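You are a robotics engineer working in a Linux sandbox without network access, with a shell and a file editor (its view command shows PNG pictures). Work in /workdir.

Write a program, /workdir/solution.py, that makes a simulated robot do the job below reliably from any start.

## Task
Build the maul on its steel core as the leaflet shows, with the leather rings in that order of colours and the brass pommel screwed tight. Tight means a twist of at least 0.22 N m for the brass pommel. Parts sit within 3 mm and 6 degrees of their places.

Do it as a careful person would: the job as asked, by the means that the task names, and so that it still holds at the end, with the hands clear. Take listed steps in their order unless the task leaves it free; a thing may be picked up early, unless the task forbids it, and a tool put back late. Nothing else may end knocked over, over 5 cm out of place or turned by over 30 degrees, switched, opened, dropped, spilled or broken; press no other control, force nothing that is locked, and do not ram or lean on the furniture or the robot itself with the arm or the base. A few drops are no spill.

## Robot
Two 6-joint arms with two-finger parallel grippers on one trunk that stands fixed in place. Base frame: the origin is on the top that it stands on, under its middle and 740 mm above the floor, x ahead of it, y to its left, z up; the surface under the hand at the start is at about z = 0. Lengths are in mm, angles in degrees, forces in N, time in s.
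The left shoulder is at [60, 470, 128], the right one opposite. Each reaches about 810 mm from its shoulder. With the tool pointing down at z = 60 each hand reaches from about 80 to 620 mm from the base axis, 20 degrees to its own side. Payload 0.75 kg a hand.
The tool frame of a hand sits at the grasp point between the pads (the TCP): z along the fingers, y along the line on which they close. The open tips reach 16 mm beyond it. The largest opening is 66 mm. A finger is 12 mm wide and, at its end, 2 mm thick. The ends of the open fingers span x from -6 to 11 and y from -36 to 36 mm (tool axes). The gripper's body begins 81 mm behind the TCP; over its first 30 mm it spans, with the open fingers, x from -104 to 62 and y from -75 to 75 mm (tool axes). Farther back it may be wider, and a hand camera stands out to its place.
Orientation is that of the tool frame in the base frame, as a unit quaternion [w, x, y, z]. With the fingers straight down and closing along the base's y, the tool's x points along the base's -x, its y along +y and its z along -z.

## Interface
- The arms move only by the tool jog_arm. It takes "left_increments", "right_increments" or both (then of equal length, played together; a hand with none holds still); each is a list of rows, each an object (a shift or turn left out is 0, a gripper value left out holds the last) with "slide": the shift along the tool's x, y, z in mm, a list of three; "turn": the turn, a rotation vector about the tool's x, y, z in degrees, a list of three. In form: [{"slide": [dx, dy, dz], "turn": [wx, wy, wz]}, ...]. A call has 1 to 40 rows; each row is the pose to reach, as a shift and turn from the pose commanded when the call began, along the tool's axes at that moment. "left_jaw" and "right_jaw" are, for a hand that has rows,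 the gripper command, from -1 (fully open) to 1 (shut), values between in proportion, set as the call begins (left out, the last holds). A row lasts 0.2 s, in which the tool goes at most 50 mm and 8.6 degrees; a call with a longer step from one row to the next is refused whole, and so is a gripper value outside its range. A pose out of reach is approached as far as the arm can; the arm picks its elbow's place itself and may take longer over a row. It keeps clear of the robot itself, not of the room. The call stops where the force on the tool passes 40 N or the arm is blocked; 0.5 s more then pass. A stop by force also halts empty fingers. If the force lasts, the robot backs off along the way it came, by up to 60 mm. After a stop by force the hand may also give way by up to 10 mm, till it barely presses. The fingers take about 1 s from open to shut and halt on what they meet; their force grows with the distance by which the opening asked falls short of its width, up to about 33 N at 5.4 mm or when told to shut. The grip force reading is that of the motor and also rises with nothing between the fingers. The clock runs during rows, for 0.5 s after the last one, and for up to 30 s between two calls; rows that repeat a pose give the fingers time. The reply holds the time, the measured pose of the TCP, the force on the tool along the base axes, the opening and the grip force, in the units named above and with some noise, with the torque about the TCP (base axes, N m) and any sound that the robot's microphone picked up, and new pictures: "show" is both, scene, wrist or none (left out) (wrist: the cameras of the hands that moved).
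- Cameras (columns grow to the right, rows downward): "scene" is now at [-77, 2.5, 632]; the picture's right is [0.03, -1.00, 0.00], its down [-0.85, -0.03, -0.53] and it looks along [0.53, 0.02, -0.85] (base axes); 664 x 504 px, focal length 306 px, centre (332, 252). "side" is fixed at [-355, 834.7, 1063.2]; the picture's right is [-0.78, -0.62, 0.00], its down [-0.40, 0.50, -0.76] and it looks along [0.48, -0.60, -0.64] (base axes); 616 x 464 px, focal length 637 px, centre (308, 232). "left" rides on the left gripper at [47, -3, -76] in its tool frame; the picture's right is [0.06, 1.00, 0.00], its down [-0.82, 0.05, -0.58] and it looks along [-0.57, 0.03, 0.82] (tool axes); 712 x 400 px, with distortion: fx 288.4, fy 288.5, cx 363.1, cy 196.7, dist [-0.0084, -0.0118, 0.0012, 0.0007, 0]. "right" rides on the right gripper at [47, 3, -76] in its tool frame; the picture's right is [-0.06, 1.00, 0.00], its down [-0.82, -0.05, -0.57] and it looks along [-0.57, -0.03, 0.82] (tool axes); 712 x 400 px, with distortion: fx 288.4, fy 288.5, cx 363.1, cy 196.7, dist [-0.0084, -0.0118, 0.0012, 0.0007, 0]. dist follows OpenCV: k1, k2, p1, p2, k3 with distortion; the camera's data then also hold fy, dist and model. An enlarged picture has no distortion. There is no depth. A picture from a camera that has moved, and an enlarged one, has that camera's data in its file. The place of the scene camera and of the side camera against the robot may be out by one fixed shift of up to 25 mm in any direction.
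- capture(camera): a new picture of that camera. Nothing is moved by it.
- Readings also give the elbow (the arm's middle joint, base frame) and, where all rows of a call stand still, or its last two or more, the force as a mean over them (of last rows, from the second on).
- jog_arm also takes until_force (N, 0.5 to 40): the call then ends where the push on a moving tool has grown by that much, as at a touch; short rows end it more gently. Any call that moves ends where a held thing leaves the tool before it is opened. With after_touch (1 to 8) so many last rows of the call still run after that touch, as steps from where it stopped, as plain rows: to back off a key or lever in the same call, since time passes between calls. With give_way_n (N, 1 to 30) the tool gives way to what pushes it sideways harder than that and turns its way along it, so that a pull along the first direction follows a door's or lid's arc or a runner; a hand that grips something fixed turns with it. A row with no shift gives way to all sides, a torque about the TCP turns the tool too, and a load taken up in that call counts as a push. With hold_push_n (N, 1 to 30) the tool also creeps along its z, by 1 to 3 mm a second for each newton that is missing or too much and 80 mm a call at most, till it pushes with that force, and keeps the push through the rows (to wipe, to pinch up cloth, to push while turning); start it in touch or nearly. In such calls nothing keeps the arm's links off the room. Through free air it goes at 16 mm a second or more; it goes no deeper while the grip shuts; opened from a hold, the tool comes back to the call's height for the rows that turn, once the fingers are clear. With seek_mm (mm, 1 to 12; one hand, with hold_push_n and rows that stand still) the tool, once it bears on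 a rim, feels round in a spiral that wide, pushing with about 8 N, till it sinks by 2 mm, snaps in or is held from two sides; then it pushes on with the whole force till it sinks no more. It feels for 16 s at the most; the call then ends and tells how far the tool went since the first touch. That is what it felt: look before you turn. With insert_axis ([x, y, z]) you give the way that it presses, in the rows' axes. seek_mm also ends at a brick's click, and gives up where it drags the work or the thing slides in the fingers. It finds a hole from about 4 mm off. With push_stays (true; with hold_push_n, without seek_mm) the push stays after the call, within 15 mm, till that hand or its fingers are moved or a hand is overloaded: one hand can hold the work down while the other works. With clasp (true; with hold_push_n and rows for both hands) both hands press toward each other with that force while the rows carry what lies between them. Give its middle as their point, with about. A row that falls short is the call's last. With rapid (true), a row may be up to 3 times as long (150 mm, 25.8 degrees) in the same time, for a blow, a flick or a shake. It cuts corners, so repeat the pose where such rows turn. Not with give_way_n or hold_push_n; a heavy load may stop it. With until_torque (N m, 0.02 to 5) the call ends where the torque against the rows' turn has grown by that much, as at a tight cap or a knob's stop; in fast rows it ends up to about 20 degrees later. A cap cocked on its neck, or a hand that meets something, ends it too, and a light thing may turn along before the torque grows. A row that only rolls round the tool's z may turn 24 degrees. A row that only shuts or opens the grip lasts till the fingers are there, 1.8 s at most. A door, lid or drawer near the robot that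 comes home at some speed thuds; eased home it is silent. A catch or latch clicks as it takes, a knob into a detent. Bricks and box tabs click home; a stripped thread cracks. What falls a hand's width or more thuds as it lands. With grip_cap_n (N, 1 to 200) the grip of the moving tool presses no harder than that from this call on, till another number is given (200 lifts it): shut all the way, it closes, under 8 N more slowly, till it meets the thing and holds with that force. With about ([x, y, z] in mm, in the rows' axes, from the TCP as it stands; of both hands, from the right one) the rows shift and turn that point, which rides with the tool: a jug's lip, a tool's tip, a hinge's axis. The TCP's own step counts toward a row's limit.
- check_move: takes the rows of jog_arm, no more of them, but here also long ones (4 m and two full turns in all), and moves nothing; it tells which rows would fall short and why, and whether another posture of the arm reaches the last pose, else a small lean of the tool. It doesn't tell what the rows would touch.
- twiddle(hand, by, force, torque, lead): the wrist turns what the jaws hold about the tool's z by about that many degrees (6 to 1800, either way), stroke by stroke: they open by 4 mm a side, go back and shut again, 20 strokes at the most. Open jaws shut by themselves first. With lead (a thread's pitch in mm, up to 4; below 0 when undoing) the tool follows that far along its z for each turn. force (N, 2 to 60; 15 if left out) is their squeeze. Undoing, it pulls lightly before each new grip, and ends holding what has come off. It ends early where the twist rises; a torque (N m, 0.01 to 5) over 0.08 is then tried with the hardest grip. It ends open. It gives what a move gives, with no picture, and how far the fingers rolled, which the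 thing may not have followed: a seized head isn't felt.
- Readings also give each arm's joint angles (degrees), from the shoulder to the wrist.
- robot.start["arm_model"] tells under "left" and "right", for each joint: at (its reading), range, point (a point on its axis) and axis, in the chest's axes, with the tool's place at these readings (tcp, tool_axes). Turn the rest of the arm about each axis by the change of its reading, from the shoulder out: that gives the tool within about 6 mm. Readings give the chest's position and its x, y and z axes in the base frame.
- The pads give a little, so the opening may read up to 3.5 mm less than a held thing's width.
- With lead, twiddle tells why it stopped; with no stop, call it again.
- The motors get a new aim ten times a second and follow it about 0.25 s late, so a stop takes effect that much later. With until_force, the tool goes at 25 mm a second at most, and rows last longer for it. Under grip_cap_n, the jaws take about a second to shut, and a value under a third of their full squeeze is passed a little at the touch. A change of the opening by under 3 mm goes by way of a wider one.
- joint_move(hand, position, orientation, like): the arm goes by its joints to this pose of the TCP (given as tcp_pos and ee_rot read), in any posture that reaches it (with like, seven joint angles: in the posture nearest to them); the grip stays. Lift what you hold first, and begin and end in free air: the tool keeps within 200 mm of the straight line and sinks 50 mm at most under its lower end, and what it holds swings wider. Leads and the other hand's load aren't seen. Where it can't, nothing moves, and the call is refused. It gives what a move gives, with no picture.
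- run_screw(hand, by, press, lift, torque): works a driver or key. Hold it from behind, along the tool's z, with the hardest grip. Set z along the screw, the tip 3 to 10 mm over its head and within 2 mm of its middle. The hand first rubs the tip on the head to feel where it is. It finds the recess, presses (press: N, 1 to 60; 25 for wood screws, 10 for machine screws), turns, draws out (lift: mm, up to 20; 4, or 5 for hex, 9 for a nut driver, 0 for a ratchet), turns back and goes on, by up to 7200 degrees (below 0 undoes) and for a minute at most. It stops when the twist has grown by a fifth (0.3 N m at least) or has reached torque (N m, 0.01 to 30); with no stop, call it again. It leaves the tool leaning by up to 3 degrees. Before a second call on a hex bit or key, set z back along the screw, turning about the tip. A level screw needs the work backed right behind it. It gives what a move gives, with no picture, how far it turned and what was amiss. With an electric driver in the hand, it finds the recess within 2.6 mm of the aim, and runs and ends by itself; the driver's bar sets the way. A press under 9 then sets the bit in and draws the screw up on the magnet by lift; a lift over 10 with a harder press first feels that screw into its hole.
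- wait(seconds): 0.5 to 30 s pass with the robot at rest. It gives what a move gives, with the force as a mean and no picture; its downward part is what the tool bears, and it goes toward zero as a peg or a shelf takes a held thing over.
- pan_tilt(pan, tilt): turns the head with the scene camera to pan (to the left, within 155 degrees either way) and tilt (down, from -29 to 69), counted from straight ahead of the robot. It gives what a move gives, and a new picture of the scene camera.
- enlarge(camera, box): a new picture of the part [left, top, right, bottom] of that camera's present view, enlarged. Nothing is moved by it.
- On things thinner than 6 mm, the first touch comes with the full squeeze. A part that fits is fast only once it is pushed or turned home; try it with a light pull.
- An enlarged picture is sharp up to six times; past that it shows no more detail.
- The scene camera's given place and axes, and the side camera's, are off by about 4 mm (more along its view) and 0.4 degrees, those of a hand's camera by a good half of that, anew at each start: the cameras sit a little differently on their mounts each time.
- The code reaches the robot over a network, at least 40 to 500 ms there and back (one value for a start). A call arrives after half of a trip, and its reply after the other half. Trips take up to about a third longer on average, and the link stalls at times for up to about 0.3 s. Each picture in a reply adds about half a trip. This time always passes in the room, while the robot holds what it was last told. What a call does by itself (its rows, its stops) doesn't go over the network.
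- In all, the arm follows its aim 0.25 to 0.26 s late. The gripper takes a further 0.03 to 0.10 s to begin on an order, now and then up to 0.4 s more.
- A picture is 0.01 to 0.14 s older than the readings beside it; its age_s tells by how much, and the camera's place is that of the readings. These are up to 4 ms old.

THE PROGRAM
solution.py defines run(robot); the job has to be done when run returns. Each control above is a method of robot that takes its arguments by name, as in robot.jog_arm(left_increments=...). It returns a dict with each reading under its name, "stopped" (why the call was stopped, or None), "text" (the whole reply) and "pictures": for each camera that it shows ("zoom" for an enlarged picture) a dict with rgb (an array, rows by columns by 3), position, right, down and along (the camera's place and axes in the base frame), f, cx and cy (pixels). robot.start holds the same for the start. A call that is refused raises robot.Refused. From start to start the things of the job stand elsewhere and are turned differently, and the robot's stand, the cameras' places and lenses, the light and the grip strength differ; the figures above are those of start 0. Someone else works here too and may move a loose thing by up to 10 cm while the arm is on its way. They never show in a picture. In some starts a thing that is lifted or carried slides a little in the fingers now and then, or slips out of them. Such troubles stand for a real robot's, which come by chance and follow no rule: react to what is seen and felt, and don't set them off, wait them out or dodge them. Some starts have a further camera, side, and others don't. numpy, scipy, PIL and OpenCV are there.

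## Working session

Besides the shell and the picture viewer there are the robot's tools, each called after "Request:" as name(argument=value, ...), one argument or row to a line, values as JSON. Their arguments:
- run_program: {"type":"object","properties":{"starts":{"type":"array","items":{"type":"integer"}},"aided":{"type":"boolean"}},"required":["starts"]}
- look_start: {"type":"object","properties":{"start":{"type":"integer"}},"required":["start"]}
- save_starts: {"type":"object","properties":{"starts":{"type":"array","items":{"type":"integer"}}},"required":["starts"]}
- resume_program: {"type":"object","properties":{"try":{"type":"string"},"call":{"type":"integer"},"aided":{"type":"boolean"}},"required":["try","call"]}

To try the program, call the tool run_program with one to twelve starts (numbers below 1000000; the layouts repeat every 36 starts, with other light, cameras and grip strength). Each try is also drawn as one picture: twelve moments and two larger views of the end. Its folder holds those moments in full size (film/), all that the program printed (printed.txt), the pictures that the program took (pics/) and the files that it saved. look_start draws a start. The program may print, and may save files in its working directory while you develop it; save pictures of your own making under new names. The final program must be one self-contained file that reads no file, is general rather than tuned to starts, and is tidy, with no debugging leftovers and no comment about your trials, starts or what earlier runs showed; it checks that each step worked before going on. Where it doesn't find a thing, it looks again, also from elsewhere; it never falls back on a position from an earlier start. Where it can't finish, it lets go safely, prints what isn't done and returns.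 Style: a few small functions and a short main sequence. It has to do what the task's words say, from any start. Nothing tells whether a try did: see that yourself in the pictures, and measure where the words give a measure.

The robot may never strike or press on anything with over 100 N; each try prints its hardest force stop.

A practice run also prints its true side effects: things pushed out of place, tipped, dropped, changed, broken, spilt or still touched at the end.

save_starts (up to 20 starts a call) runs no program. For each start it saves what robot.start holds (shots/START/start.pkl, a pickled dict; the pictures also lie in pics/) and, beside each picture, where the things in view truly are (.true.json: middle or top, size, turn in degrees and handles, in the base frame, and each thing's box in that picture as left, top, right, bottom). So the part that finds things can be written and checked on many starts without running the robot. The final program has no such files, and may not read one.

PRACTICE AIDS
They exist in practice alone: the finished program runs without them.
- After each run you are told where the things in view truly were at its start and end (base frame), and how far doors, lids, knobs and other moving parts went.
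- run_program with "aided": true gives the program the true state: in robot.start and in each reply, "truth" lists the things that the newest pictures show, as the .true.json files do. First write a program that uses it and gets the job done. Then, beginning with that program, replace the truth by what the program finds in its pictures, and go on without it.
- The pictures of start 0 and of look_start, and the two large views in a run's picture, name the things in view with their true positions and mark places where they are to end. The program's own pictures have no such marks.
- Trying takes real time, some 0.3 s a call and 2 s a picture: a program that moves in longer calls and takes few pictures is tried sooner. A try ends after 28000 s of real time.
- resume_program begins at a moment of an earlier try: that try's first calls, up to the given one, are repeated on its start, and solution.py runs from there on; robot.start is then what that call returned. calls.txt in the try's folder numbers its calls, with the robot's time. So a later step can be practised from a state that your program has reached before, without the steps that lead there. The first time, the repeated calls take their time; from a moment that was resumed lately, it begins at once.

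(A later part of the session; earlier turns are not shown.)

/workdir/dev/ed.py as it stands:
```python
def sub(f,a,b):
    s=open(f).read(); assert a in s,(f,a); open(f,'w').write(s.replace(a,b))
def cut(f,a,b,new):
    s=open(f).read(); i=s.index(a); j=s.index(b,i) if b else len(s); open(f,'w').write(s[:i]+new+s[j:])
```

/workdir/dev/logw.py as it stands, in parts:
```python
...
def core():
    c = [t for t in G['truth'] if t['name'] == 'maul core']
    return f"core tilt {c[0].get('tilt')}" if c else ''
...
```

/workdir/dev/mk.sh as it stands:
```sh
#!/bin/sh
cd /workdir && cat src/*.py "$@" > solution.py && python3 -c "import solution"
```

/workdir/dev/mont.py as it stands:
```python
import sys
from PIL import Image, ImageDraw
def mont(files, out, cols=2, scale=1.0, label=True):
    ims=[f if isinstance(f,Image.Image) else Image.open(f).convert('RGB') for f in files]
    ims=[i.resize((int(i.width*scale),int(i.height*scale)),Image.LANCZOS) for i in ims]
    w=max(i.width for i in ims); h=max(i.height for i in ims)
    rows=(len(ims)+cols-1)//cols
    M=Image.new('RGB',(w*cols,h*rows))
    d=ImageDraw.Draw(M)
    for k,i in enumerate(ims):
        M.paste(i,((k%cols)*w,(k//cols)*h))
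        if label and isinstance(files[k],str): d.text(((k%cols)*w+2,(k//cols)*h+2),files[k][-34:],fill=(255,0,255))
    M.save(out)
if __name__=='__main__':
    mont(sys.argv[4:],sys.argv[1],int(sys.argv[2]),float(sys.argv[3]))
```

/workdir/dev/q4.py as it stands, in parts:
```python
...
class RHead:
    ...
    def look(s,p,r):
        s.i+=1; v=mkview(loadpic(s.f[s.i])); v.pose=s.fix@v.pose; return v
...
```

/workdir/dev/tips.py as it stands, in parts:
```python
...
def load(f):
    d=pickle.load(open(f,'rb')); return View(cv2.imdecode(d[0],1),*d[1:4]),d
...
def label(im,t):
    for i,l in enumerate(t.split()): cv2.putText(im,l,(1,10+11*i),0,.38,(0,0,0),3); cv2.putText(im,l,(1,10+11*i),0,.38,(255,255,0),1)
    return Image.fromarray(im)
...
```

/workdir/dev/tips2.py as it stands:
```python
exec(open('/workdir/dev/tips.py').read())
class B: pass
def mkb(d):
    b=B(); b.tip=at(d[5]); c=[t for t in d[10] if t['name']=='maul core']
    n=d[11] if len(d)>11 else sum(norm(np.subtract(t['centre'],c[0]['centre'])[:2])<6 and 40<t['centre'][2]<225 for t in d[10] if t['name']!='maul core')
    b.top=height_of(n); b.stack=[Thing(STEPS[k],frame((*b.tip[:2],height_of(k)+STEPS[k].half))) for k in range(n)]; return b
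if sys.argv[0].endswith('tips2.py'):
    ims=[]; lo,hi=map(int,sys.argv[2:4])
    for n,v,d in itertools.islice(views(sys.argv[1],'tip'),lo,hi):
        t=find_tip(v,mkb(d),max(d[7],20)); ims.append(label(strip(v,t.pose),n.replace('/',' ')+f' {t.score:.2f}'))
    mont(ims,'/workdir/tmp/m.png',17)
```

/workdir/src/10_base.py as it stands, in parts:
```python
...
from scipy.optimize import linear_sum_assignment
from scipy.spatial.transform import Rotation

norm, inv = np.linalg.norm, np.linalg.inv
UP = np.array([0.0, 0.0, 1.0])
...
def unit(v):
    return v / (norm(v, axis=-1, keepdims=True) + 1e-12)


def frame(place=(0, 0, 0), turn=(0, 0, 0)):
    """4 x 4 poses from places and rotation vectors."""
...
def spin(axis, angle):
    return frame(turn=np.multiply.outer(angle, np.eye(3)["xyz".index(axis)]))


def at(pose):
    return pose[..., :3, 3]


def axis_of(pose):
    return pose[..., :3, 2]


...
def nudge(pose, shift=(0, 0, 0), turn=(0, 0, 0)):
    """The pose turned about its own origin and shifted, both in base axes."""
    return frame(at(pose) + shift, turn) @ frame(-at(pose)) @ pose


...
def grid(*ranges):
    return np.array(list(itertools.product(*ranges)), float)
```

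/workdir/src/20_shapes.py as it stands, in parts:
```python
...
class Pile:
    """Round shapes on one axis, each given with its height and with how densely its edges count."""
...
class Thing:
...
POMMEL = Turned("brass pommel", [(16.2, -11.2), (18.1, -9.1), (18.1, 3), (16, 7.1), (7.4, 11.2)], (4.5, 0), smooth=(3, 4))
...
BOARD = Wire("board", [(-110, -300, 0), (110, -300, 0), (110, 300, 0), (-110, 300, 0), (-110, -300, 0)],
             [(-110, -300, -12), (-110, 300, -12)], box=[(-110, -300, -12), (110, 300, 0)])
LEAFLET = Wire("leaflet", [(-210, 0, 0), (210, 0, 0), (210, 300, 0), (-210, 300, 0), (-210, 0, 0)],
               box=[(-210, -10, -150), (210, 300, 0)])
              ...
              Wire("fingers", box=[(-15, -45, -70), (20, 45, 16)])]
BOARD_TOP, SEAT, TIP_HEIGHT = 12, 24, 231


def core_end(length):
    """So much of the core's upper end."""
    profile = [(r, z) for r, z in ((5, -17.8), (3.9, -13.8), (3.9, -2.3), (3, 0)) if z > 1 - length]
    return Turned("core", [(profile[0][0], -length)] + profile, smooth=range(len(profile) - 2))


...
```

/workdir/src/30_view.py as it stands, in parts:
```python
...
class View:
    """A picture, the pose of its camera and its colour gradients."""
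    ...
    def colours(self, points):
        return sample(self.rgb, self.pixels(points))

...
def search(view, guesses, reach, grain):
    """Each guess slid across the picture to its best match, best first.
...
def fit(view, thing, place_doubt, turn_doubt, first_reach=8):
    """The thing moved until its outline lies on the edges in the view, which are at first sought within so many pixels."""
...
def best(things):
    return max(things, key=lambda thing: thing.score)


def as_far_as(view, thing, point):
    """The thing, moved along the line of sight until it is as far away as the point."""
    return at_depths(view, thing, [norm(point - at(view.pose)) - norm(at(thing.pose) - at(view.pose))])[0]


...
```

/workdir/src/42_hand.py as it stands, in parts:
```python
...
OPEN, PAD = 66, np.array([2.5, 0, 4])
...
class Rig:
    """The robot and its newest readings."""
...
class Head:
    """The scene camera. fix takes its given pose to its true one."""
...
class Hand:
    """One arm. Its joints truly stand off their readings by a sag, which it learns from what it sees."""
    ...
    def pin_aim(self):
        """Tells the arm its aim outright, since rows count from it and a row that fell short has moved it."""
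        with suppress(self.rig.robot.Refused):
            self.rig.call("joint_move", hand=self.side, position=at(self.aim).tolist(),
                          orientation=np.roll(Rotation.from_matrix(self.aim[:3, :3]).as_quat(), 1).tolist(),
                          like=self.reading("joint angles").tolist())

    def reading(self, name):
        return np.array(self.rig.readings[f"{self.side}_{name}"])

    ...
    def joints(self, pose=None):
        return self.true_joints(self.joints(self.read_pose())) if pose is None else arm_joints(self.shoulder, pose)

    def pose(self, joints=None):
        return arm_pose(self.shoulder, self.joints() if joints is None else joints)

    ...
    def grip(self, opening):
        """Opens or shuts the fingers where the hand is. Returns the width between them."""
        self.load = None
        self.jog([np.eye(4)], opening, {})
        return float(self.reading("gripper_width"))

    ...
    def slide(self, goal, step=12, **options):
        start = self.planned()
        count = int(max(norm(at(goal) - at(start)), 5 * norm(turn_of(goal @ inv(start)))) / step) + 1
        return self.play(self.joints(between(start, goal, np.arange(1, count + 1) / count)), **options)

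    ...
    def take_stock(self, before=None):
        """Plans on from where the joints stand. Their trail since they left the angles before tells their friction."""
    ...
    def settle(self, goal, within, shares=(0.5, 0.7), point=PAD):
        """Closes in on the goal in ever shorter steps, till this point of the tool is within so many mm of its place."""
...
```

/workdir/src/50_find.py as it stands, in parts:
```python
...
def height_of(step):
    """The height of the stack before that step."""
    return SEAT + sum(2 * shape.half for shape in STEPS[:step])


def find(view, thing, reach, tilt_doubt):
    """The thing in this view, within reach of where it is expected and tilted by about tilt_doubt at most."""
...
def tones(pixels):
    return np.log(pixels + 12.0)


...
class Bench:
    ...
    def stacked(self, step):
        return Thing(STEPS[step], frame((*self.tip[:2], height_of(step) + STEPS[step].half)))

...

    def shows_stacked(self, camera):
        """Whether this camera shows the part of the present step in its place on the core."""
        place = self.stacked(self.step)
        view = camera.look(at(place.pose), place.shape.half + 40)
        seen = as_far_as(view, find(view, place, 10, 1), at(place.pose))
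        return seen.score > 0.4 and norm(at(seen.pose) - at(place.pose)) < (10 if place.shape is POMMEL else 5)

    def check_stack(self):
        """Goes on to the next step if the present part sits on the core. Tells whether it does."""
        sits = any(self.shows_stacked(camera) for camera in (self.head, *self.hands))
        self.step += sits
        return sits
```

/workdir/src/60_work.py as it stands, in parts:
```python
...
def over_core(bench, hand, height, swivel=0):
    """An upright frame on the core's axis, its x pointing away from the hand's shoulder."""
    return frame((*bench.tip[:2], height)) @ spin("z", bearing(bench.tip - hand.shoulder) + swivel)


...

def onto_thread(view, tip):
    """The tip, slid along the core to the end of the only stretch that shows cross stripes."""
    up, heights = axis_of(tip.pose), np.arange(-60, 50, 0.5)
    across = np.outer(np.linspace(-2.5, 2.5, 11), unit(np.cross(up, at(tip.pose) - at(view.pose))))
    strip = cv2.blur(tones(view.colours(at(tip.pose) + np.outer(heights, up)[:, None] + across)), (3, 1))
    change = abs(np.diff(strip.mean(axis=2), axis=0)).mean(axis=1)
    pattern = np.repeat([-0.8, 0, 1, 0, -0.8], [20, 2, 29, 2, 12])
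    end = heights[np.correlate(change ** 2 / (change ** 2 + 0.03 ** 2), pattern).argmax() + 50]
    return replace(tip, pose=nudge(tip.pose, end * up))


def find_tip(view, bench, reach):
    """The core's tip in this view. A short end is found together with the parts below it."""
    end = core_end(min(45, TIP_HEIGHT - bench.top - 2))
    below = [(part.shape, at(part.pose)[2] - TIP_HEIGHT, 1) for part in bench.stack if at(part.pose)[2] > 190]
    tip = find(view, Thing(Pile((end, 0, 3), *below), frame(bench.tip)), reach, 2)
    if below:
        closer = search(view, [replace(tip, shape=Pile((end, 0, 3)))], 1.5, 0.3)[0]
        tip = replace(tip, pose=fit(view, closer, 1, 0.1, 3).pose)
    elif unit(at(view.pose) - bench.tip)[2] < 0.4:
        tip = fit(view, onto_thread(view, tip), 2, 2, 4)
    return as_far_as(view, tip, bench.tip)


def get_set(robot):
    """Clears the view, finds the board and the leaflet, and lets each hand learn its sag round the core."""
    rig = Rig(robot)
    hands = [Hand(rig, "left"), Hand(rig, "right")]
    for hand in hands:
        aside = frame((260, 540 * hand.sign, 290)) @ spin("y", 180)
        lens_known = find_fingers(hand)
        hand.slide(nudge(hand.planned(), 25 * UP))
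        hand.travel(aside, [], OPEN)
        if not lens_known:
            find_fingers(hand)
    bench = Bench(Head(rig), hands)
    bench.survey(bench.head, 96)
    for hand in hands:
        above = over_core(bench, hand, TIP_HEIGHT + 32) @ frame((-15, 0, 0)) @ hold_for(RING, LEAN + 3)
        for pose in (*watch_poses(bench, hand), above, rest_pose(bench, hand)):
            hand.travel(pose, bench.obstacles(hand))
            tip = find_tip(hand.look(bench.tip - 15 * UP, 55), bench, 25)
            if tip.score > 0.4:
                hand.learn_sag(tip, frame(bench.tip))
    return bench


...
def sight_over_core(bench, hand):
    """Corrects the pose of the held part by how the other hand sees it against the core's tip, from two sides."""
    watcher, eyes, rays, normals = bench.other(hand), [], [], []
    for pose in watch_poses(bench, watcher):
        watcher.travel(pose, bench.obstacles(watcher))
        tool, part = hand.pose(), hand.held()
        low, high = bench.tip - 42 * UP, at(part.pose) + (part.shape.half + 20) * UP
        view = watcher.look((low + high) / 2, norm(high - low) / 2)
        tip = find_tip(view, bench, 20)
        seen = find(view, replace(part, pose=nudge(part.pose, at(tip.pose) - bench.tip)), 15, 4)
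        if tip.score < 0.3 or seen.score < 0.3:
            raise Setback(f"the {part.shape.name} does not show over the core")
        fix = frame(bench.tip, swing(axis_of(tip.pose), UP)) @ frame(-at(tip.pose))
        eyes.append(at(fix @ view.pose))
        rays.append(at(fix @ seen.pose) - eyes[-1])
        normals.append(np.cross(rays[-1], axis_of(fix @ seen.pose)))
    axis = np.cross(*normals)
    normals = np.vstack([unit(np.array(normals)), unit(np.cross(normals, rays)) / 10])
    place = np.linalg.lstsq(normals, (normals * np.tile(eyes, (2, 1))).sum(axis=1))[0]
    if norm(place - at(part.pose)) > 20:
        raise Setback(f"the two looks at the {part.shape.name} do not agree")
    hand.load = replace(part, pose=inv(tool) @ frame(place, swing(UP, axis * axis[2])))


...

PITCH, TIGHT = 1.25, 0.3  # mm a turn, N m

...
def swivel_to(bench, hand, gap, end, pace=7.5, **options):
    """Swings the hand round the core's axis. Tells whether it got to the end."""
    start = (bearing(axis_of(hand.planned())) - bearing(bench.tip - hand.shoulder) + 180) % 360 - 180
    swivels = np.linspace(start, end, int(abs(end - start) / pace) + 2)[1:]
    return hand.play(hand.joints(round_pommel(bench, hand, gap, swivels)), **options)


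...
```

View /workdir/tmp/m.png

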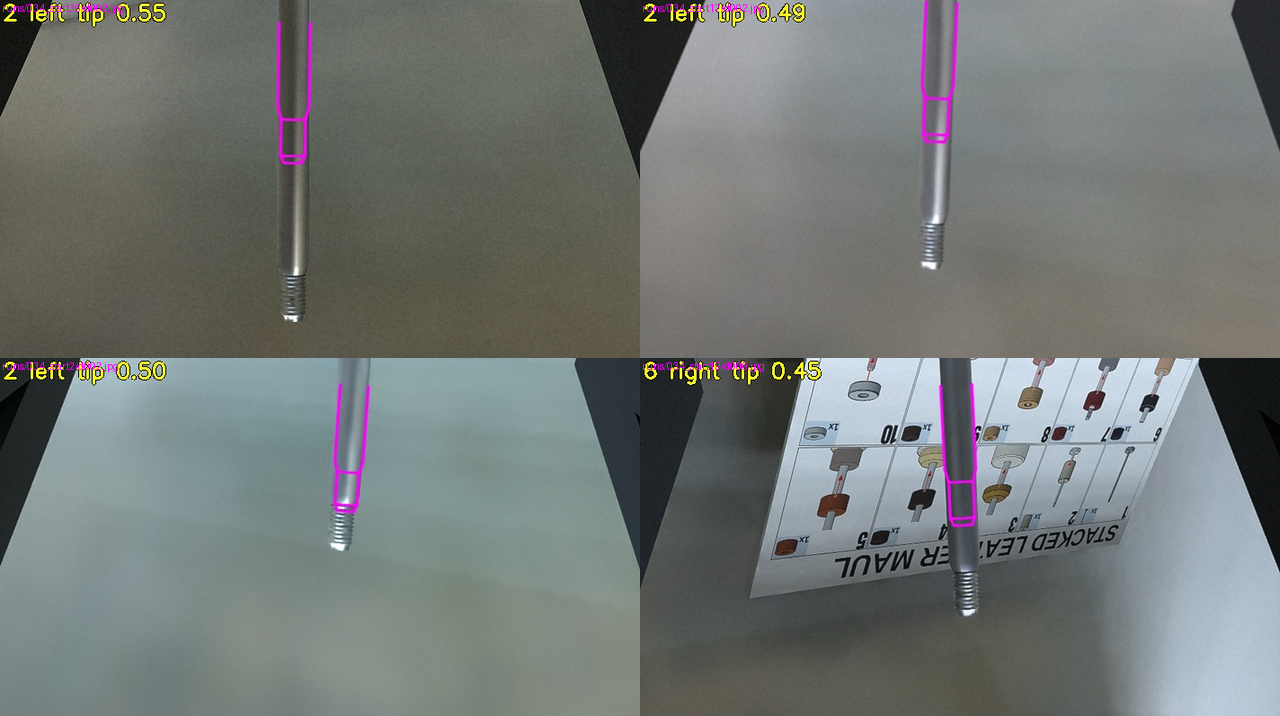

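```bash
cd /workdir && cat > /tmp/e3.py <<'EOF'
exec(open('dev/ed.py').read())
f='src/60_work.py'
cut(f,'def onto_thread(','def get_set','''def onto_thread(view, tip):
    """The tip, slid along the core to the end of the only stretch with cross stripes. These count toward its score."""
    up, heights = axis_of(tip.pose), np.arange(-70, 85, 0.5)
    across = np.outer(np.linspace(-2.5, 2.5, 11), unit(np.cross(up, at(tip.pose) - at(view.pose))))
    strip = cv2.blur(tones(view.colours(at(tip.pose) + np.outer(heights, up)[:, None] + across)), (3, 1))
    change = abs(np.diff(strip.mean(axis=2), axis=0)).mean(axis=1)
    pattern = np.repeat([-0.8, 0, 1, 0, -0.8], [20, 2, 29, 2, 12]) / 29
    stripes = np.correlate(change ** 2 / (change ** 2 + 0.03 ** 2), pattern).clip(0)
    tip = fit(view, replace(tip, pose=nudge(tip.pose, heights[stripes.argmax() + 50] * up)), 2, 2, 4)
    return replace(tip, score=np.sqrt(tip.score * stripes.max()))


def find_tip(view, bench, aside=0):
    """The core's tip, sought that far to the right of its place in this view. A short end is found with the parts below it."""
    end = core_end(min(45, TIP_HEIGHT - bench.top - 2))
    below = [(part.shape, at(part.pose)[2] - TIP_HEIGHT, 1) for part in bench.stack if at(part.pose)[2] > 190]
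    tip = find(view, Thing(Pile((end, 0, 3), *below), frame(bench.tip + aside * view.pose[:3, 0])), 20, 2)
    if below:
        closer = search(view, [replace(tip, shape=Pile((end, 0, 3)))], 1.5, 0.3)[0]
        tip = replace(tip, pose=fit(view, closer, 1, 0.1, 3).pose)
    elif unit(at(view.pose) - bench.tip)[2] < 0.45:
        tip = onto_thread(view, tip)
    return as_far_as(view, tip, bench.tip)


''')
sub(f,'''            tip = find_tip(hand.look(bench.tip - 15 * UP, 55), bench, 25)
            if tip.score > 0.4:''','''            view = hand.look(bench.tip - 8 * UP, 62)
            tip = best(find_tip(view, bench, aside) for aside in (-32, 0, 32))
            if tip.score > 0.5:''')
sub(f,'find_tip(view, bench, 20)','find_tip(view, bench)')
cut('src/50_find.py','    def shows_stacked','    def check_stack','''    def shows_stacked(self, camera):
        """Whether this camera shows the part of the present step in its place on the core."""
        place = self.stacked(self.step)
        place.pose = nudge(place.pose, THREAD_GAP * UP * (place.shape is POMMEL))
        view = camera.look(at(place.pose), place.shape.half + 40)
        seen = find(view, place, 10, 1)
        across = at(as_far_as(view, seen, at(place.pose)).pose) - at(place.pose)
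        return seen.score > 0.4 and norm(across) < 5 and norm(at(seen.pose) - at(place.pose)) < 18

''')
sub('src/20_shapes.py','BOARD_TOP, SEAT, TIP_HEIGHT = 12, 24, 231\n','BOARD_TOP, SEAT, TIP_HEIGHT = 12, 24, 231\nTHREAD_GAP, PITCH = 7, 1.25  # the way down the thread in all, and in one turn\n')
sub(f,'PITCH, TIGHT = 1.25, 0.3  # mm a turn, N m','TIGHT = 0.3  # N m')
sub(f,'    gap = 6\n','    gap = THREAD_GAP\n')
EOF
python3 /tmp/e3.py; cat > dev/t5.py <<'EOF'
"tip search on the saved get_set and watch views"
exec(open('/workdir/dev/tips2.py').read())
ims=[]
for d in sorted(glob.glob('/workdir/runs/034*'))[int(sys.argv[1])::2]:
    for k in (1,2,4,5,6,8):
        D=pickle.load(open(f'{d}/v{k:03d}.pkl','rb')); v=View(cv2.imdecode(D[0],1),*D[1:4])
        t=best(find_tip(v,mkb(D),a) for a in (-32,0,32)); ims.append(label(strip(v,t.pose),f'{d[-2:]} {k} {t.score:.2f}'))
mont(ims,f'/workdir/tmp/m{sys.argv[1]}.png',18)
EOF
(python3 dev/t5.py 0 & python3 dev/t5.py 1; wait); python3 dev/mont.py tmp/m.png 1 0.8 tmp/m0.png tmp/m1.png; grep -h 'shows_stacked' -A1 runs/03[34]*/log.txt | grep -B1 'check_stack True' | grep shows | sed -E 's/.*genexpr> ([a-z]+) ([a-z ]+) ([0-9.]+) exp.*off \[([^]]*)\].*/\1 \3 \4/' | awk '{print $1,$2,sqrt($3*$3+$4*$4+$5*$5)}' | sort -k3 -n -r | head -22 | tr '\n' ';'; head -c 1500 dev/e5.py
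```

```text
scene 0.53 43.5991;scene 0.70 11.8802;scene 0.79 11.1396;scene 0.81 10.437;scene 0.68 10.3812;scene 0.78 9.96293;scene 0.73 9.76371;scene 0.72 9.42019;scene 0.72 9.41754;scene 0.80 9.41329;scene 0.80 9.18586;scene 0.77 8.70287;scene 0.75 8.66833;scene 0.81 8.618;scene 0.80 8.56329;scene 0.73 8.54693;scene 0.78 8.47408;scene 0.74 8.10062;scene 0.80 7.49733;scene 0.77 7.43371;scene 0.73 7.20694;scene 0.84 7.07177;def run(robot):
    st0=robot.start
    pics={c:robot.capture(camera=c)['pictures'][c] for c in('left','right','scene')}
    r=robot.wait(seconds=.5)
    robot.start=dict(st0,**r); robot.start['pictures']=pics
    robot.start.setdefault('arm_model',{s:{'point':[0,[60,470*k,0]]} for s,k in(('left',1),('right',-1))})
    b=Bench(robot); rig=b.rig; V=[]; b.top=220; b.parts=[]; b.stack=[Thing(RING,frame(b.tip-29.5*UP)),Thing(FERRULE,frame(b.tip-16*UP))]
    h,o=b.hands
    def T(n): return ([t for t in rig.readings['truth'] if t['name']==n] or [dict(centre=np.zeros(3),yaw=0,tilt=0)])[0]
    oc=rig.call
    def call(c,**k):
        r=oc(c,**k)
        if c=='jog_arm' and 'left_increments' in k:
            p=T('brass pommel')
            log('   ',r['t'],len(k['left_increments']),at(h.pose())-at(h.planned()),h.reading('wrist_force'),r['left_ft_torque'],h.reading('gripper_width'),h.reading('finger_force'),'P',p['centre']-b.tip,p['yaw'],p['tilt'],'C',T('maul core')['yaw'],T('maul core')['tilt'],T('maul kit board')['yaw'],r['stopped'] or '',[x for x in r['text'].split('\n') if 'sound' in x] or '')
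        return r
    rig.call=call
    ocu=rig.close_up
    def cu(*a):
        v=ocu(*a); V.append((a[0],v.rgb,v.pose,v.focal,v.centre,rig.readings['truth'])); pickle.dump(V,open('views.pkl','wb')); return v
    rig.close_up=cu
    h.lens_fix=frame((2.6,-.5,-3.1)); o.lens_fix=frame((0,1,.3)); h.sag=np.array([1.2,.2,-.1,-.3,2.3,-.6]); o.sag=np.array([-1.1,.3,-.4,.8,1.3,.9])
    v=o.look(b.t
```

View /workdir/tmp/m.png

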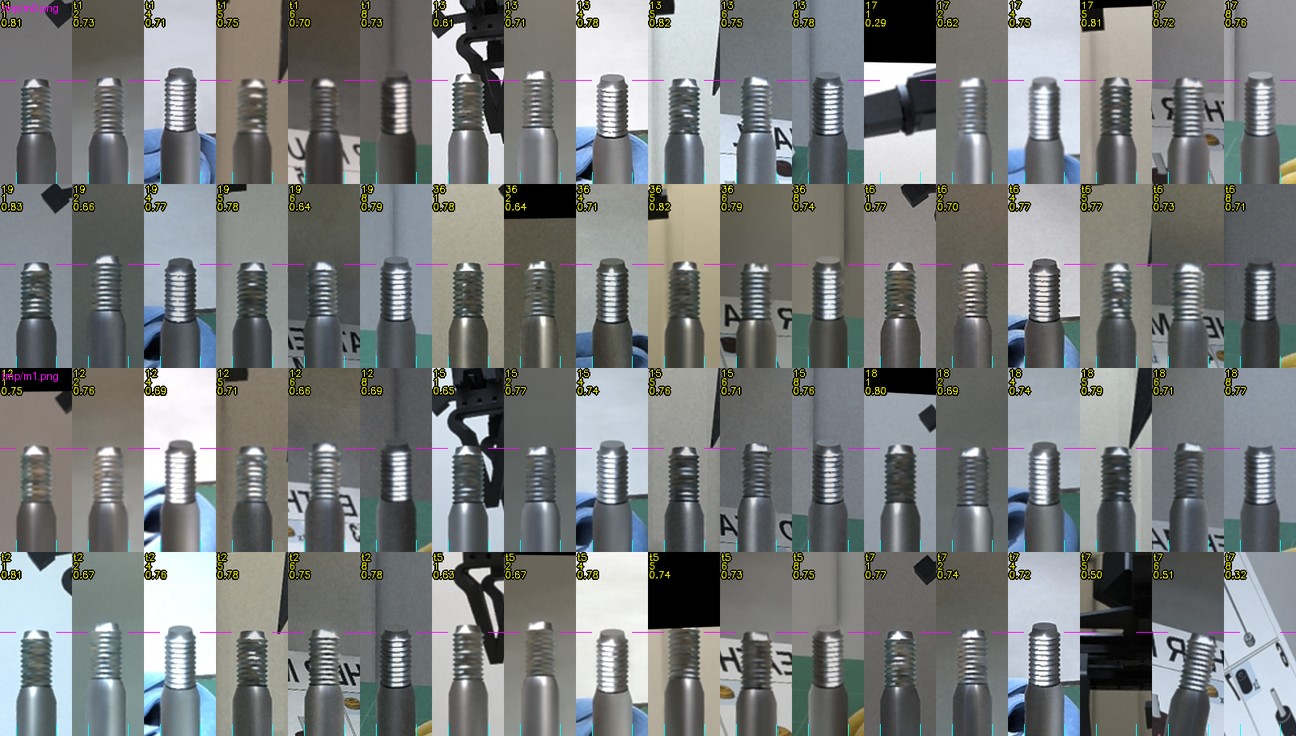

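```bash
cd /workdir && cat > /tmp/e3.py <<'EOF'
exec(open('dev/ed.py').read())
f='src/60_work.py'
cut(f,'    stripes = np.correlate','def find_tip','''    stripes = np.correlate(change ** 2 / (change ** 2 + 0.03 ** 2), pattern).clip(0)
    found = [replace(tip, score=0)]
    for peak in find_peaks(stripes, height=stripes.max() / 2, distance=24)[0]:
        slid = fit(view, replace(tip, pose=nudge(tip.pose, heights[peak + 50] * up)), 2, 2, 4)
        found.append(replace(slid, score=np.sqrt(slid.score * stripes[peak])))
    return best(found)


''')
sub('src/10_base.py','from scipy.spatial','from scipy.signal import find_peaks\nfrom scipy.spatial')
EOF
python3 /tmp/e3.py; (python3 dev/t5.py 0 & python3 dev/t5.py 1; wait); python3 dev/mont.py tmp/m.png 1 0.8 tmp/m0.png tmp/m1.png
```

```text
(no output)
```

View /workdir/tmp/m.png

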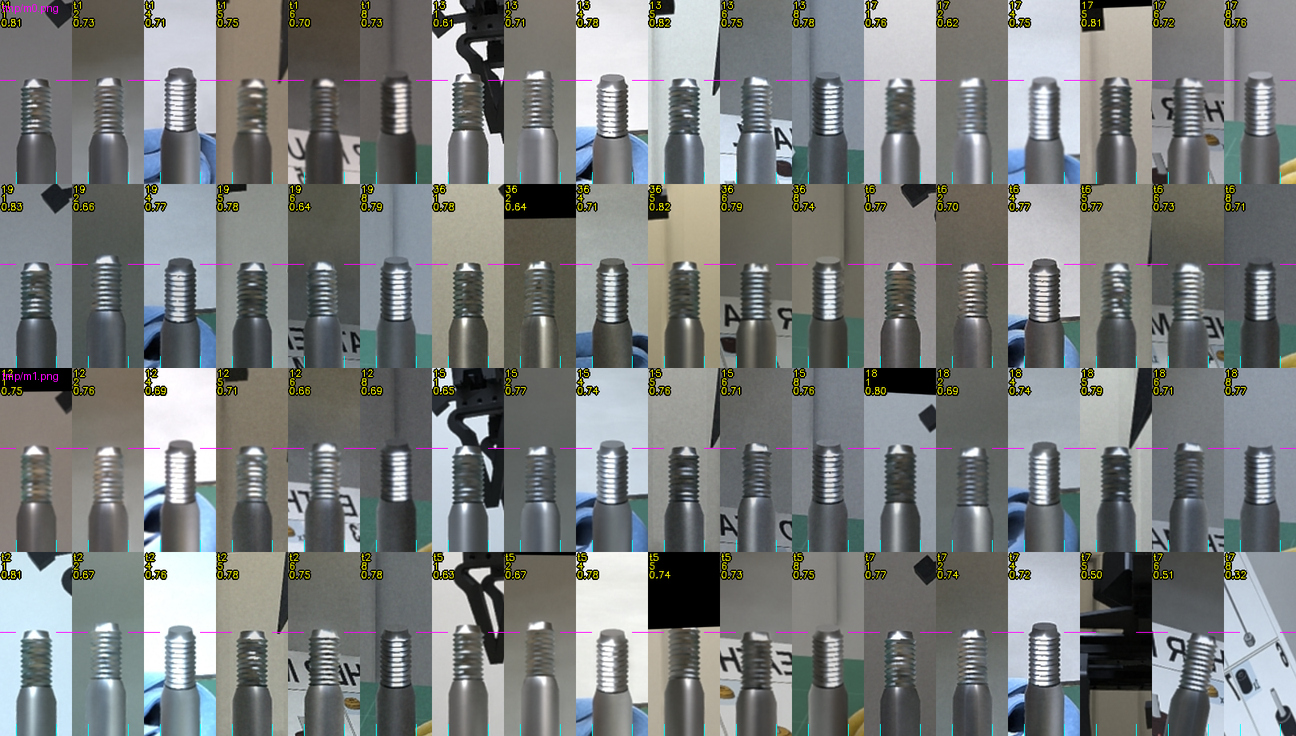

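```bash
cd /workdir && cat > /tmp/e3.py <<'EOF'
exec(open('dev/ed.py').read())
f='src/60_work.py'
sub(f,'''def find_tip(view, bench, aside=0):
    """The core's tip, sought that far to the right of its place in this view. A short end is found with the parts below it."""''','''def find_tip(view, bench, offset=0):
    """The core's tip in this view, sought that far from its place. A short end is found with the parts below it."""''')
sub(f,'frame(bench.tip + aside * view.pose[:3, 0])','frame(bench.tip + offset)')
sub(f,'''            tip = best(find_tip(view, bench, aside) for aside in (-32, 0, 32))
''','''            tip = best(find_tip(view, bench, offset) for offset in grid((-30, 0, 30), (-30, 0)) @ (view.pose[:3, 0], UP))
''')
sub('dev/t5.py','for a in (-32,0,32))','for a in grid((-30, 0, 30), (-30, 0)) @ (v.pose[:3, 0], UP))')
EOF
python3 /tmp/e3.py; (python3 dev/t5.py 0 & python3 dev/t5.py 1; wait); python3 dev/mont.py tmp/m.png 1 0.6 tmp/m0.png tmp/m1.png; grep -E 'learn_sag|find_fingers' runs/034_start5/log.txt | sed -n '1,2p;/ 6[0-9][0-9]\.[0-9] /p'; grep get_set runs/034_start5/log.txt | tail -1; sed -n '519,530p' runs/034_start5/calls.txt | tr '\n' ';'
```

```text
   1    0.0   find_fingers left True [ 1.9  2.1 -0.4]
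   4    5.6   find_fingers right True [-3.  -0.9 -0.8]
 395  617.2   learn_sag right [55. -2. 96. -0. 37.  0.] [ 2.   1.3 -0.1 -4.3 -1.5 -2.3]
 400  622.2   learn_sag right [55.  3. 99. -0. 29.  1.] [ 2.   1.3 -0.4 -4.  -1.4 -2.1]
 402  624.9   learn_sag right [ 70.  18.  78. -50.  70.  82.] [ 1.7  0.8 -0.4 -5.  -2.1 -1.5]
 404  629.1   learn_sag right [ 39.  18.  77.  49.  71. -81.] [ 2.1  1.3 -0.2 -4.4 -0.7 -1. ]
  39   64.5   get_set [359.5 -46.4 231. ] [496.6 193.    6. ]
519 877.7 s jog_arm;520 881.4 s jog_arm;521 882.4 s jog_arm;522 882.5 s capture;523 884.1 s jog_arm;524 885.3 s jog_arm;525 886.4 s jog_arm;526 890.0 s jog_arm;527 891.2 s jog_arm;528 891.3 s capture;529 892.9 s jog_arm;530 894.1 s jog_arm;
```

View /workdir/tmp/m.png

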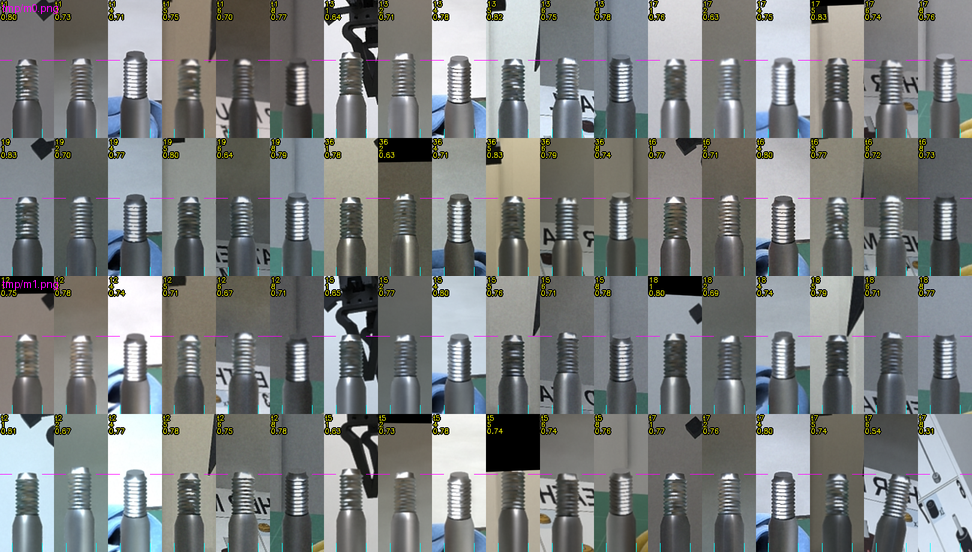

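```bash
cd /workdir && cat > dev/x0.py <<'EOF'


np.set_printoptions(precision=2, suppress=True, linewidth=220)
def log(*a):
    with open('log.txt', 'a') as f: print(*a, file=f)
class XB(Bench):
    def __init__(s, robot, xy):
        pics={c:robot.capture(camera=c)['pictures'][c] for c in('scene','left','right')}
        robot.start=dict(robot.start,**robot.wait(seconds=.5)); robot.start['pictures']=pics
        robot.start.setdefault('arm_model',{s:{'point':[0,[60,470*k,0]]} for s,k in(('left',1),('right',-1))})
        s.rig=Rig(robot); s.hands=[Hand(s.rig,k) for k in('left','right')]; s.step=10; s.finds=[]
        s.board=Thing(BOARD,frame((*xy,12))); s.leaflet=Thing(LEAFLET,frame((900,0,0))); s.head=Head(s.rig)
    def loose(s): return {}
    def T(s,n): return ([t for t in s.rig.readings['truth'] if t['name']==n] or [dict(centre=np.zeros(3),yaw=0,tilt=0)])[0]
    def state(s,h):
        p=s.T('brass pommel'); c=s.T('maul core')
        return f"P {p['yaw']:.0f} t{p['tilt']} {np.array(p['centre'])-c['centre']} fe {s.T('ferrule')['yaw']:.0f} C {c['yaw']:.0f} T {h.reading('ft_torque')} F {h.reading('wrist_force')} w {h.reading('gripper_width')} f {h.reading('finger_force')} {(h.stopped or '')[:20]}"
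def setup5(robot):
    b=XB(robot,(359.5,-46.4)); h=b.hands[1]; h.lens_fix=frame((-3,-.9,-.8))
    h.sags=[tuple(map(np.array,e)) for e in [([55,3,99,0,29,1.],[2,1.3,-.4,-4,-1.4,-2.1]),([70,18,78,-50,70,82.],[1.7,.8,-.4,-5,-2.1,-1.5]),([39,18,77,49,71,-81.],[2.1,1.3,-.2,-4.4,-.7,-1])]]
    h.pin_aim(); return b,h
V=dict(lean=50,deep=0,high=8,x=PAD[0])
def round_pommel(bench, hand, gap, swivel):
    return over_core(bench, hand, height_of(9) + gap + V['high'], swivel) @ spin("y", 180-V['lean']) @ frame((-V['x'], 0, V['deep']))
EOF
cat > dev/x1.py <<'EOF'
def run(robot):
    b,h=setup5(robot)
    for k in range(3):
        swivel_to(b,h,0,20); h.take_stock(); h.settle(round_pommel(b,h,0,20),2,())
        log('open',b.state(h)); h.grip(0); log('shut',b.state(h))
        if k==1: b.hands[0].look(b.tip,45)
        for a in range(16,-21,-4):
            swivel_to(b,h,0,a,3); log(a,b.state(h))
        if k==1: h.look(b.tip,30)
        h.grip(54)
EOF
dev/mk.sh dev/x0.py dev/x1.py
```

```text
(no output)
```

Request:
resume_program(
  try="034_start5",
  call=522,
  aided=true,
)

```text
start 5: the program ran to its end; ended at 938 s after 55 calls; force stops 0; side effects: none; picture: runs/035_start5/film.png
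truly, at the start (base frame, mm): maul head middle [192.0, 41.0, 27.0], turned -97.0 degrees; brass guard middle [245.0, -336.0, 17.0], turned -58.0 degrees; leather grip ring middle [407.0, 31.0, 21.0], turned 24.0 degrees; leather grip ring middle [223.0, -186.0, 9.0], turned 53.0 degrees; leather grip ring middle [422.0, -151.0, 21.0], turned 178.0 degrees; leather grip ring middle [291.0, -140.0, 21.0], turned -167.0 degrees; leather grip ring middle [480.0, -249.0, 16.0], turned -140.0 degrees; leather grip ring middle [434.0, -90.0, 21.0], turned 46.0 degrees; ferrule middle [429.0, 261.0, 14.0], turned 31.0 degrees; brass pommel middle [366.0, -206.0, 23.0], turned -90.0 degrees; maul core middle [360.0, -45.0, 122.0], turned -90.0 degrees; maul kit board middle [360.0, -45.0, 12.0], turned -90.0 degrees; leaflet middle [595.0, 190.0, 133.0], turned -93.0 degrees; polishing cloth middle [355.0, 433.0, 15.0], its own corners [[396.0, 379.0, 1.0], [434.0, 504.0, 1.0], [428.0, 505.0, 1.0], [255.0, 462.0, 1.0]], 36% lying open
truly, at the end (base frame, mm): maul head middle [360.0, -45.0, 59.0], turned 138.0 degrees; brass guard middle [360.0, -45.0, 101.0], turned 174.0 degrees; leather grip ring middle [360.0, -45.0, 116.0], turned 13.0 degrees; leather grip ring middle [360.0, -45.0, 133.0], turned -98.0 degrees; leather grip ring middle [360.0, -45.0, 150.0], turned -166.0 degrees; leather grip ring middle [360.0, -45.0, 167.0], turned -167.0 degrees; leather grip ring middle [360.0, -45.0, 184.0], turned -99.0 degrees; leather grip ring middle [360.0, -45.0, 201.0], turned 8.0 degrees; ferrule middle [359.0, -46.0, 215.0], turned -169.0 degrees; brass pommel middle [360.0, -45.0, 231.0], turned -94.0 degrees; maul core middle [360.0, -45.0, 122.0], turned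 -90.0 degrees; maul kit board middle [360.0, -45.0, 12.0], turned -90.0 degrees; polishing cloth middle [355.0, 433.0, 15.0], its own corners [[396.0, 379.0, 1.0], [434.0, 504.0, 1.0], [428.0, 505.0, 1.0], [255.0, 462.0, 1.0]], 36% lying open; leaflet middle [595.0, 190.0, 133.0], turned -93.0 degrees
```

```bash
cd /workdir; cat runs/035_start5/log.txt; ls runs/035_start5/pics | tail -6
```

```text
open P -50 t0 [  0.   0. 109.] fe -166 C -92 T [ 0.23 -0.16 -0.19] F [-6.  -6.3 -7.5] w 54.1 f 0.0 
shut P -50 t0 [  0.   0. 109.] fe -166 C -92 T [ 0.28 -0.09 -0.19] F [-5.3 -5.4 -1.5] w 34.3 f 20.3 
16 P -51 t0 [  0.   1. 109.] fe -167 C -92 T [-0.2   0.15  0.23] F [12.8 10.   5. ] w 34.0 f 20.2 
12 P -54 t0 [  0.   0. 109.] fe -167 C -92 T [-0.15  0.18  0.21] F [14.4 11.7  5.2] w 34.0 f 20.2 
8 P -58 t0 [  0.   0. 109.] fe -169 C -92 T [-0.27  0.17  0.22] F [13.3 11.9  5.1] w 34.0 f 19.5 
4 P -62 t0 [  0.   0. 109.] fe -169 C -92 T [-0.31  0.28  0.16] F [13.3 11.2  6.1] w 34.0 f 19.3 
0 P -65 t0 [  0.   0. 109.] fe -169 C -92 T [-0.33  0.19  0.11] F [11.8 12.7  6.3] w 33.7 f 19.2 
-4 P -68 t1 [ -1.  -1. 109.] fe -170 C -92 T [ 0.31 -0.07  0.12] F [-0.4 -5.2  0.3] w 33.7 f 19.9 
-8 P -71 t0 [  0.   0. 109.] fe -170 C -92 T [ 0.34 -0.05  0.2 ] F [ -7.5 -12.5  -0.3] w 33.7 f 20.0 
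-12 P -75 t0 [ -1.   0. 109.] fe -170 C -92 T [ 0.29 -0.03  0.27] F [ -5.6 -12.8   0.5] w 33.7 f 20.0 
-16 P -79 t0 [ -1.   0. 109.] fe -170 C -92 T [0.16 0.03 0.19] F [ -4.4 -13.4   0.2] w 33.7 f 19.6 
-20 P -82 t0 [  0.   0. 109.] fe -170 C -92 T [ 0.21 -0.06  0.33] F [ -4.1 -14.5   0.1] w 33.7 f 19.9 
open P -82 t0 [  0.   0. 109.] fe -170 C -92 T [ 0.24 -0.15 -0.2 ] F [-3.7 -3.2 -8.2] w 53.5 f 0.1 
shut P -82 t0 [  0.   0. 109.] fe -170 C -92 T [ 0.03 -0.14 -0.15] F [-1.9  1.2 -0.4] w 35.3 f 20.4 
16 P -83 t0 [  0.   0. 109.] fe -170 C -92 T [-0.06  0.16  0.26] F [15.2 12.5  4.5] w 35.0 f 20.2 
12 P -86 t0 [  0.  -1. 109.] fe -170 C -92 T [-0.09  0.15  0.29] F [14.8 13.   6.5] w 35.0 f 20.1 
8 P -86 t0 [  0.   0. 109.] fe -170 C -92 T [-0.14  0.22  0.35] F [13.2 13.6  5.4] w 35.0 f 20.1 
4 P -87 t0 [  0.   0. 109.] fe -170 C -92 T [-0.09  0.27  0.27] F [12.  13.2  5.1] w 35.0 f 20.4 
0 P -87 t0 [  0.   0. 109.] fe -170 C -92 T [0.   0.16 0.22] F [11.2 12.5  4.6] w 34.6 f 19.8 
-4 P -89 t0 [  0.   0. 109.] fe -170 C -92 T [ 0.37 -0.09  0.22] F [-1.4 -3.6 -0.2] w 35.0 f 20.3 
-8 P -91 t0 [  0.   0. 109.] fe -170 C -92 T [ 0.24 -0.12  0.32] F [ -8.8 -13.5   0.8] w 35.0 f 19.9 
-12 P -91 t0 [  0.  -1. 109.] fe -170 C -92 T [ 0.3  -0.1   0.33] F [ -5.6 -12.9   0.2] w 33.7 f 19.9 
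-16 P -91 t0 [  0.   0. 109.] fe -170 C -92 T [ 0.24 -0.09  0.35] F [ -5.1 -12.8   1.1] w 33.7 f 20.2 
-20 P -91 t1 [ -1.  -1. 109.] fe -170 C -92 T [ 0.18 -0.1   0.29] F [ -5.1 -13.2   0.3] w 33.7 f 20.2 
open P -91 t0 [  0.   0. 109.] fe -170 C -92 T [ 0.2  -0.15 -0.2 ] F [-7.1 -6.1 -6.5] w 54.5 f 0.1 
shut P -91 t0 [  0.   0. 109.] fe -169 C -91 T [ 0.11  0.03 -0.14] F [-4.7 -4.4 -0.4] w 34.6 f 19.8 
16 P -91 t0 [ -1.   0. 109.] fe -170 C -92 T [-0.14  0.05  0.28] F [14.8 11.8  5.1] w 34.3 f 19.9 
12 P -95 t1 [  0.  -1. 109.] fe -170 C -92 T [-0.2   0.05  0.26] F [12.4 11.   3.9] w 34.3 f 19.9 
8 P -95 t1 [ -1.  -2. 109.] fe -170 C -92 T [-0.18  0.13  0.23] F [12.3 11.7  4.6] w 33.7 f 19.5 
4 P -95 t1 [ -1.  -2. 109.] fe -170 C -92 T [-0.21  0.22  0.37] F [13.6 12.7  5.4] w 33.3 f 19.8 
0 P -95 t1 [ -1.  -2. 109.] fe -170 C -91 T [-0.24  0.2   0.19] F [12.3 13.9  4.6] w 32.7 f 19.8 
-4 P -95 t2 [ -2.  -3. 110.] fe -170 C -91 T [ 0.42 -0.06  0.18] F [ 0.3 -2.5  0.1] w 32.3 f 20.2 
-8 P -95 t2 [ -2.  -3. 110.] fe -170 C -91 T [ 0.27 -0.1   0.33] F [ -7.1 -11.9  -0.5] w 32.3 f 19.8 
-12 P -95 t2 [ -2.  -3. 110.] fe -170 C -91 T [ 0.17 -0.11  0.33] F [ -5.  -10.6  -1. ] w 32.3 f 19.9 
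-16 P -95 t2 [ -4.  -3. 110.] fe -170 C -91 T [ 0.21 -0.08  0.43] F [ -5.1 -12.8   0.3] w 32.3 f 20.0 
-20 P -95 t3 [ -4.  -3. 110.] fe -169 C -91 T [ 0.14 -0.09  0.33] F [ -3.8 -12.   -0.5] w 32.7 f 19.5 
579_right.json
579_right.png
603_zoom.json
603_zoom.png
614_zoom.json
614_zoom.png
```

```bash
cd /workdir && python3 dev/mont.py tmp/m.png 2 1 runs/035_start5/pics/603_zoom.png runs/035_start5/pics/614_zoom.png
```

```text
(no output)
```

View /workdir/tmp/m.png

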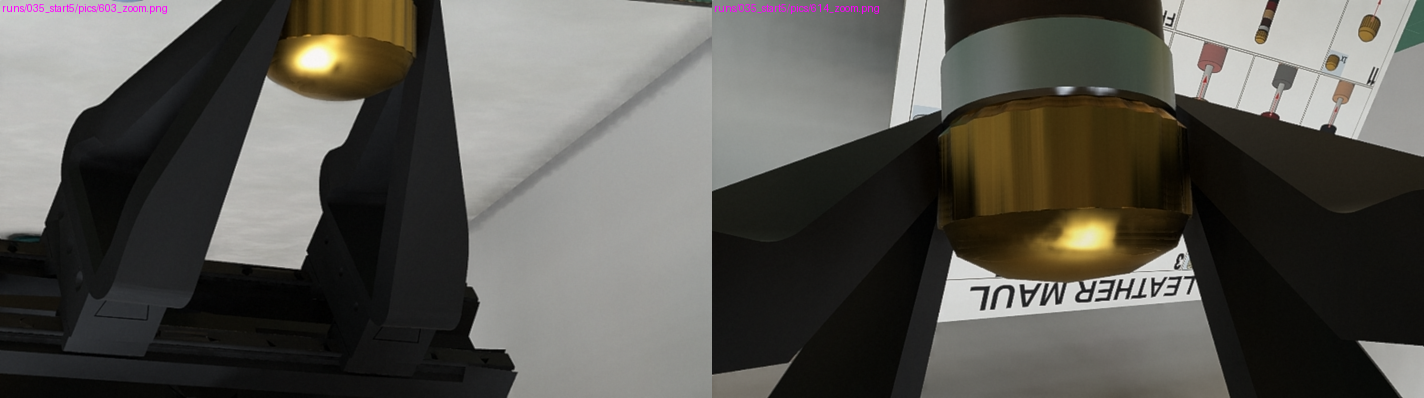

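```bash
cd /workdir && cat >> dev/x0.py <<'EOF'
def one(b,h,a0,a1,pace=3,**k):
    h.slide(round_pommel(b,h,0,a0)); h.take_stock(); h.settle(round_pommel(b,h,0,a0),1.5,())
    w=h.grip(0); swivel_to(b,h,0,a1,pace,**k); p=b.T('brass pommel')
    s=f"{p['yaw']:.0f}/{h.reading('ft_torque')[2]:.2f}/w{w}>{h.reading('gripper_width')}"+(f"/t{p['tilt']}" if p['tilt'] else '')+('/S' if h.stopped else '')
    h.grip(54); return s
def yaw(b): return (b.T('brass pommel')['yaw']+300)%360-300
def trial(b,h,n=3,pace=3,sweep=30,**v):
    V.update(dict(lean=50,deep=0,high=8,x=PAD[0]),**v)
    out=[yaw(b)]+[one(b,h,sweep/2,-sweep/2,pace) for k in range(n)]
    log(v,pace,*out,'fe',b.T('ferrule')['yaw'],h.joints().round())
    for k in range(4):
        d=min(-75-yaw(b),40)
        if d>5: one(b,h,-d/2,d/2+3,pace)
EOF
cat > dev/x1.py <<'EOF'
def run(robot):
    b,h=setup5(robot)
    one(b,h,14,-14)
    for v in [{},dict(pace=7.5),dict(high=11),dict(high=5),dict(deep=-8),dict(deep=8),dict(deep=16,high=10),dict(deep=26,high=12),dict(lean=30),dict(lean=15),dict(lean=15,deep=-8),dict(lean=8,deep=-8),dict(lean=62)]:
        trial(b,h,**v)
EOF
dev/mk.sh dev/x0.py dev/x1.py
```

```text
(no output)
```

Request:
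resume_program(
  try="034_start5",
  call=522,
  aided=true,
)

```text
start 5: the program ran to its end; ended at 1555 s after 410 calls; force stops 0; side effects: none; picture: runs/036_start5/film.png
truly, at the start (base frame, mm): maul head middle [192.0, 41.0, 27.0], turned -97.0 degrees; brass guard middle [245.0, -336.0, 17.0], turned -58.0 degrees; leather grip ring middle [407.0, 31.0, 21.0], turned 24.0 degrees; leather grip ring middle [223.0, -186.0, 9.0], turned 53.0 degrees; leather grip ring middle [422.0, -151.0, 21.0], turned 178.0 degrees; leather grip ring middle [291.0, -140.0, 21.0], turned -167.0 degrees; leather grip ring middle [480.0, -249.0, 16.0], turned -140.0 degrees; leather grip ring middle [434.0, -90.0, 21.0], turned 46.0 degrees; ferrule middle [429.0, 261.0, 14.0], turned 31.0 degrees; brass pommel middle [366.0, -206.0, 23.0], turned -90.0 degrees; maul core middle [360.0, -45.0, 122.0], turned -90.0 degrees; maul kit board middle [360.0, -45.0, 12.0], turned -90.0 degrees; leaflet middle [595.0, 190.0, 133.0], turned -93.0 degrees; polishing cloth middle [355.0, 433.0, 15.0], its own corners [[396.0, 379.0, 1.0], [434.0, 504.0, 1.0], [428.0, 505.0, 1.0], [255.0, 462.0, 1.0]], 36% lying open
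truly, at the end (base frame, mm): maul head middle [360.0, -45.0, 59.0], turned 139.0 degrees; brass guard middle [360.0, -45.0, 101.0], turned 175.0 degrees; leather grip ring middle [360.0, -46.0, 116.0], turned 14.0 degrees; leather grip ring middle [360.0, -46.0, 133.0], turned -97.0 degrees; leather grip ring middle [360.0, -46.0, 150.0], turned -161.0 degrees; leather grip ring middle [360.0, -46.0, 167.0], turned -161.0 degrees; leather grip ring middle [360.0, -46.0, 184.0], turned -90.0 degrees; leather grip ring middle [360.0, -46.0, 201.0], turned 18.0 degrees; ferrule middle [359.0, -46.0, 215.0], turned -158.0 degrees; brass pommel middle [360.0, -45.0, 231.0], turned -80.0 degrees; maul kit board middle [359.0, -45.0, 12.0], turned -90.0 degrees; polishing cloth middle [355.0, 433.0, 15.0], its own corners [[396.0, 379.0, 1.0], [434.0, 504.0, 1.0], [428.0, 505.0, 1.0], [255.0, 462.0, 1.0]], 36% lying open; leaflet middle [595.0, 190.0, 133.0], turned -93.0 degrees
```

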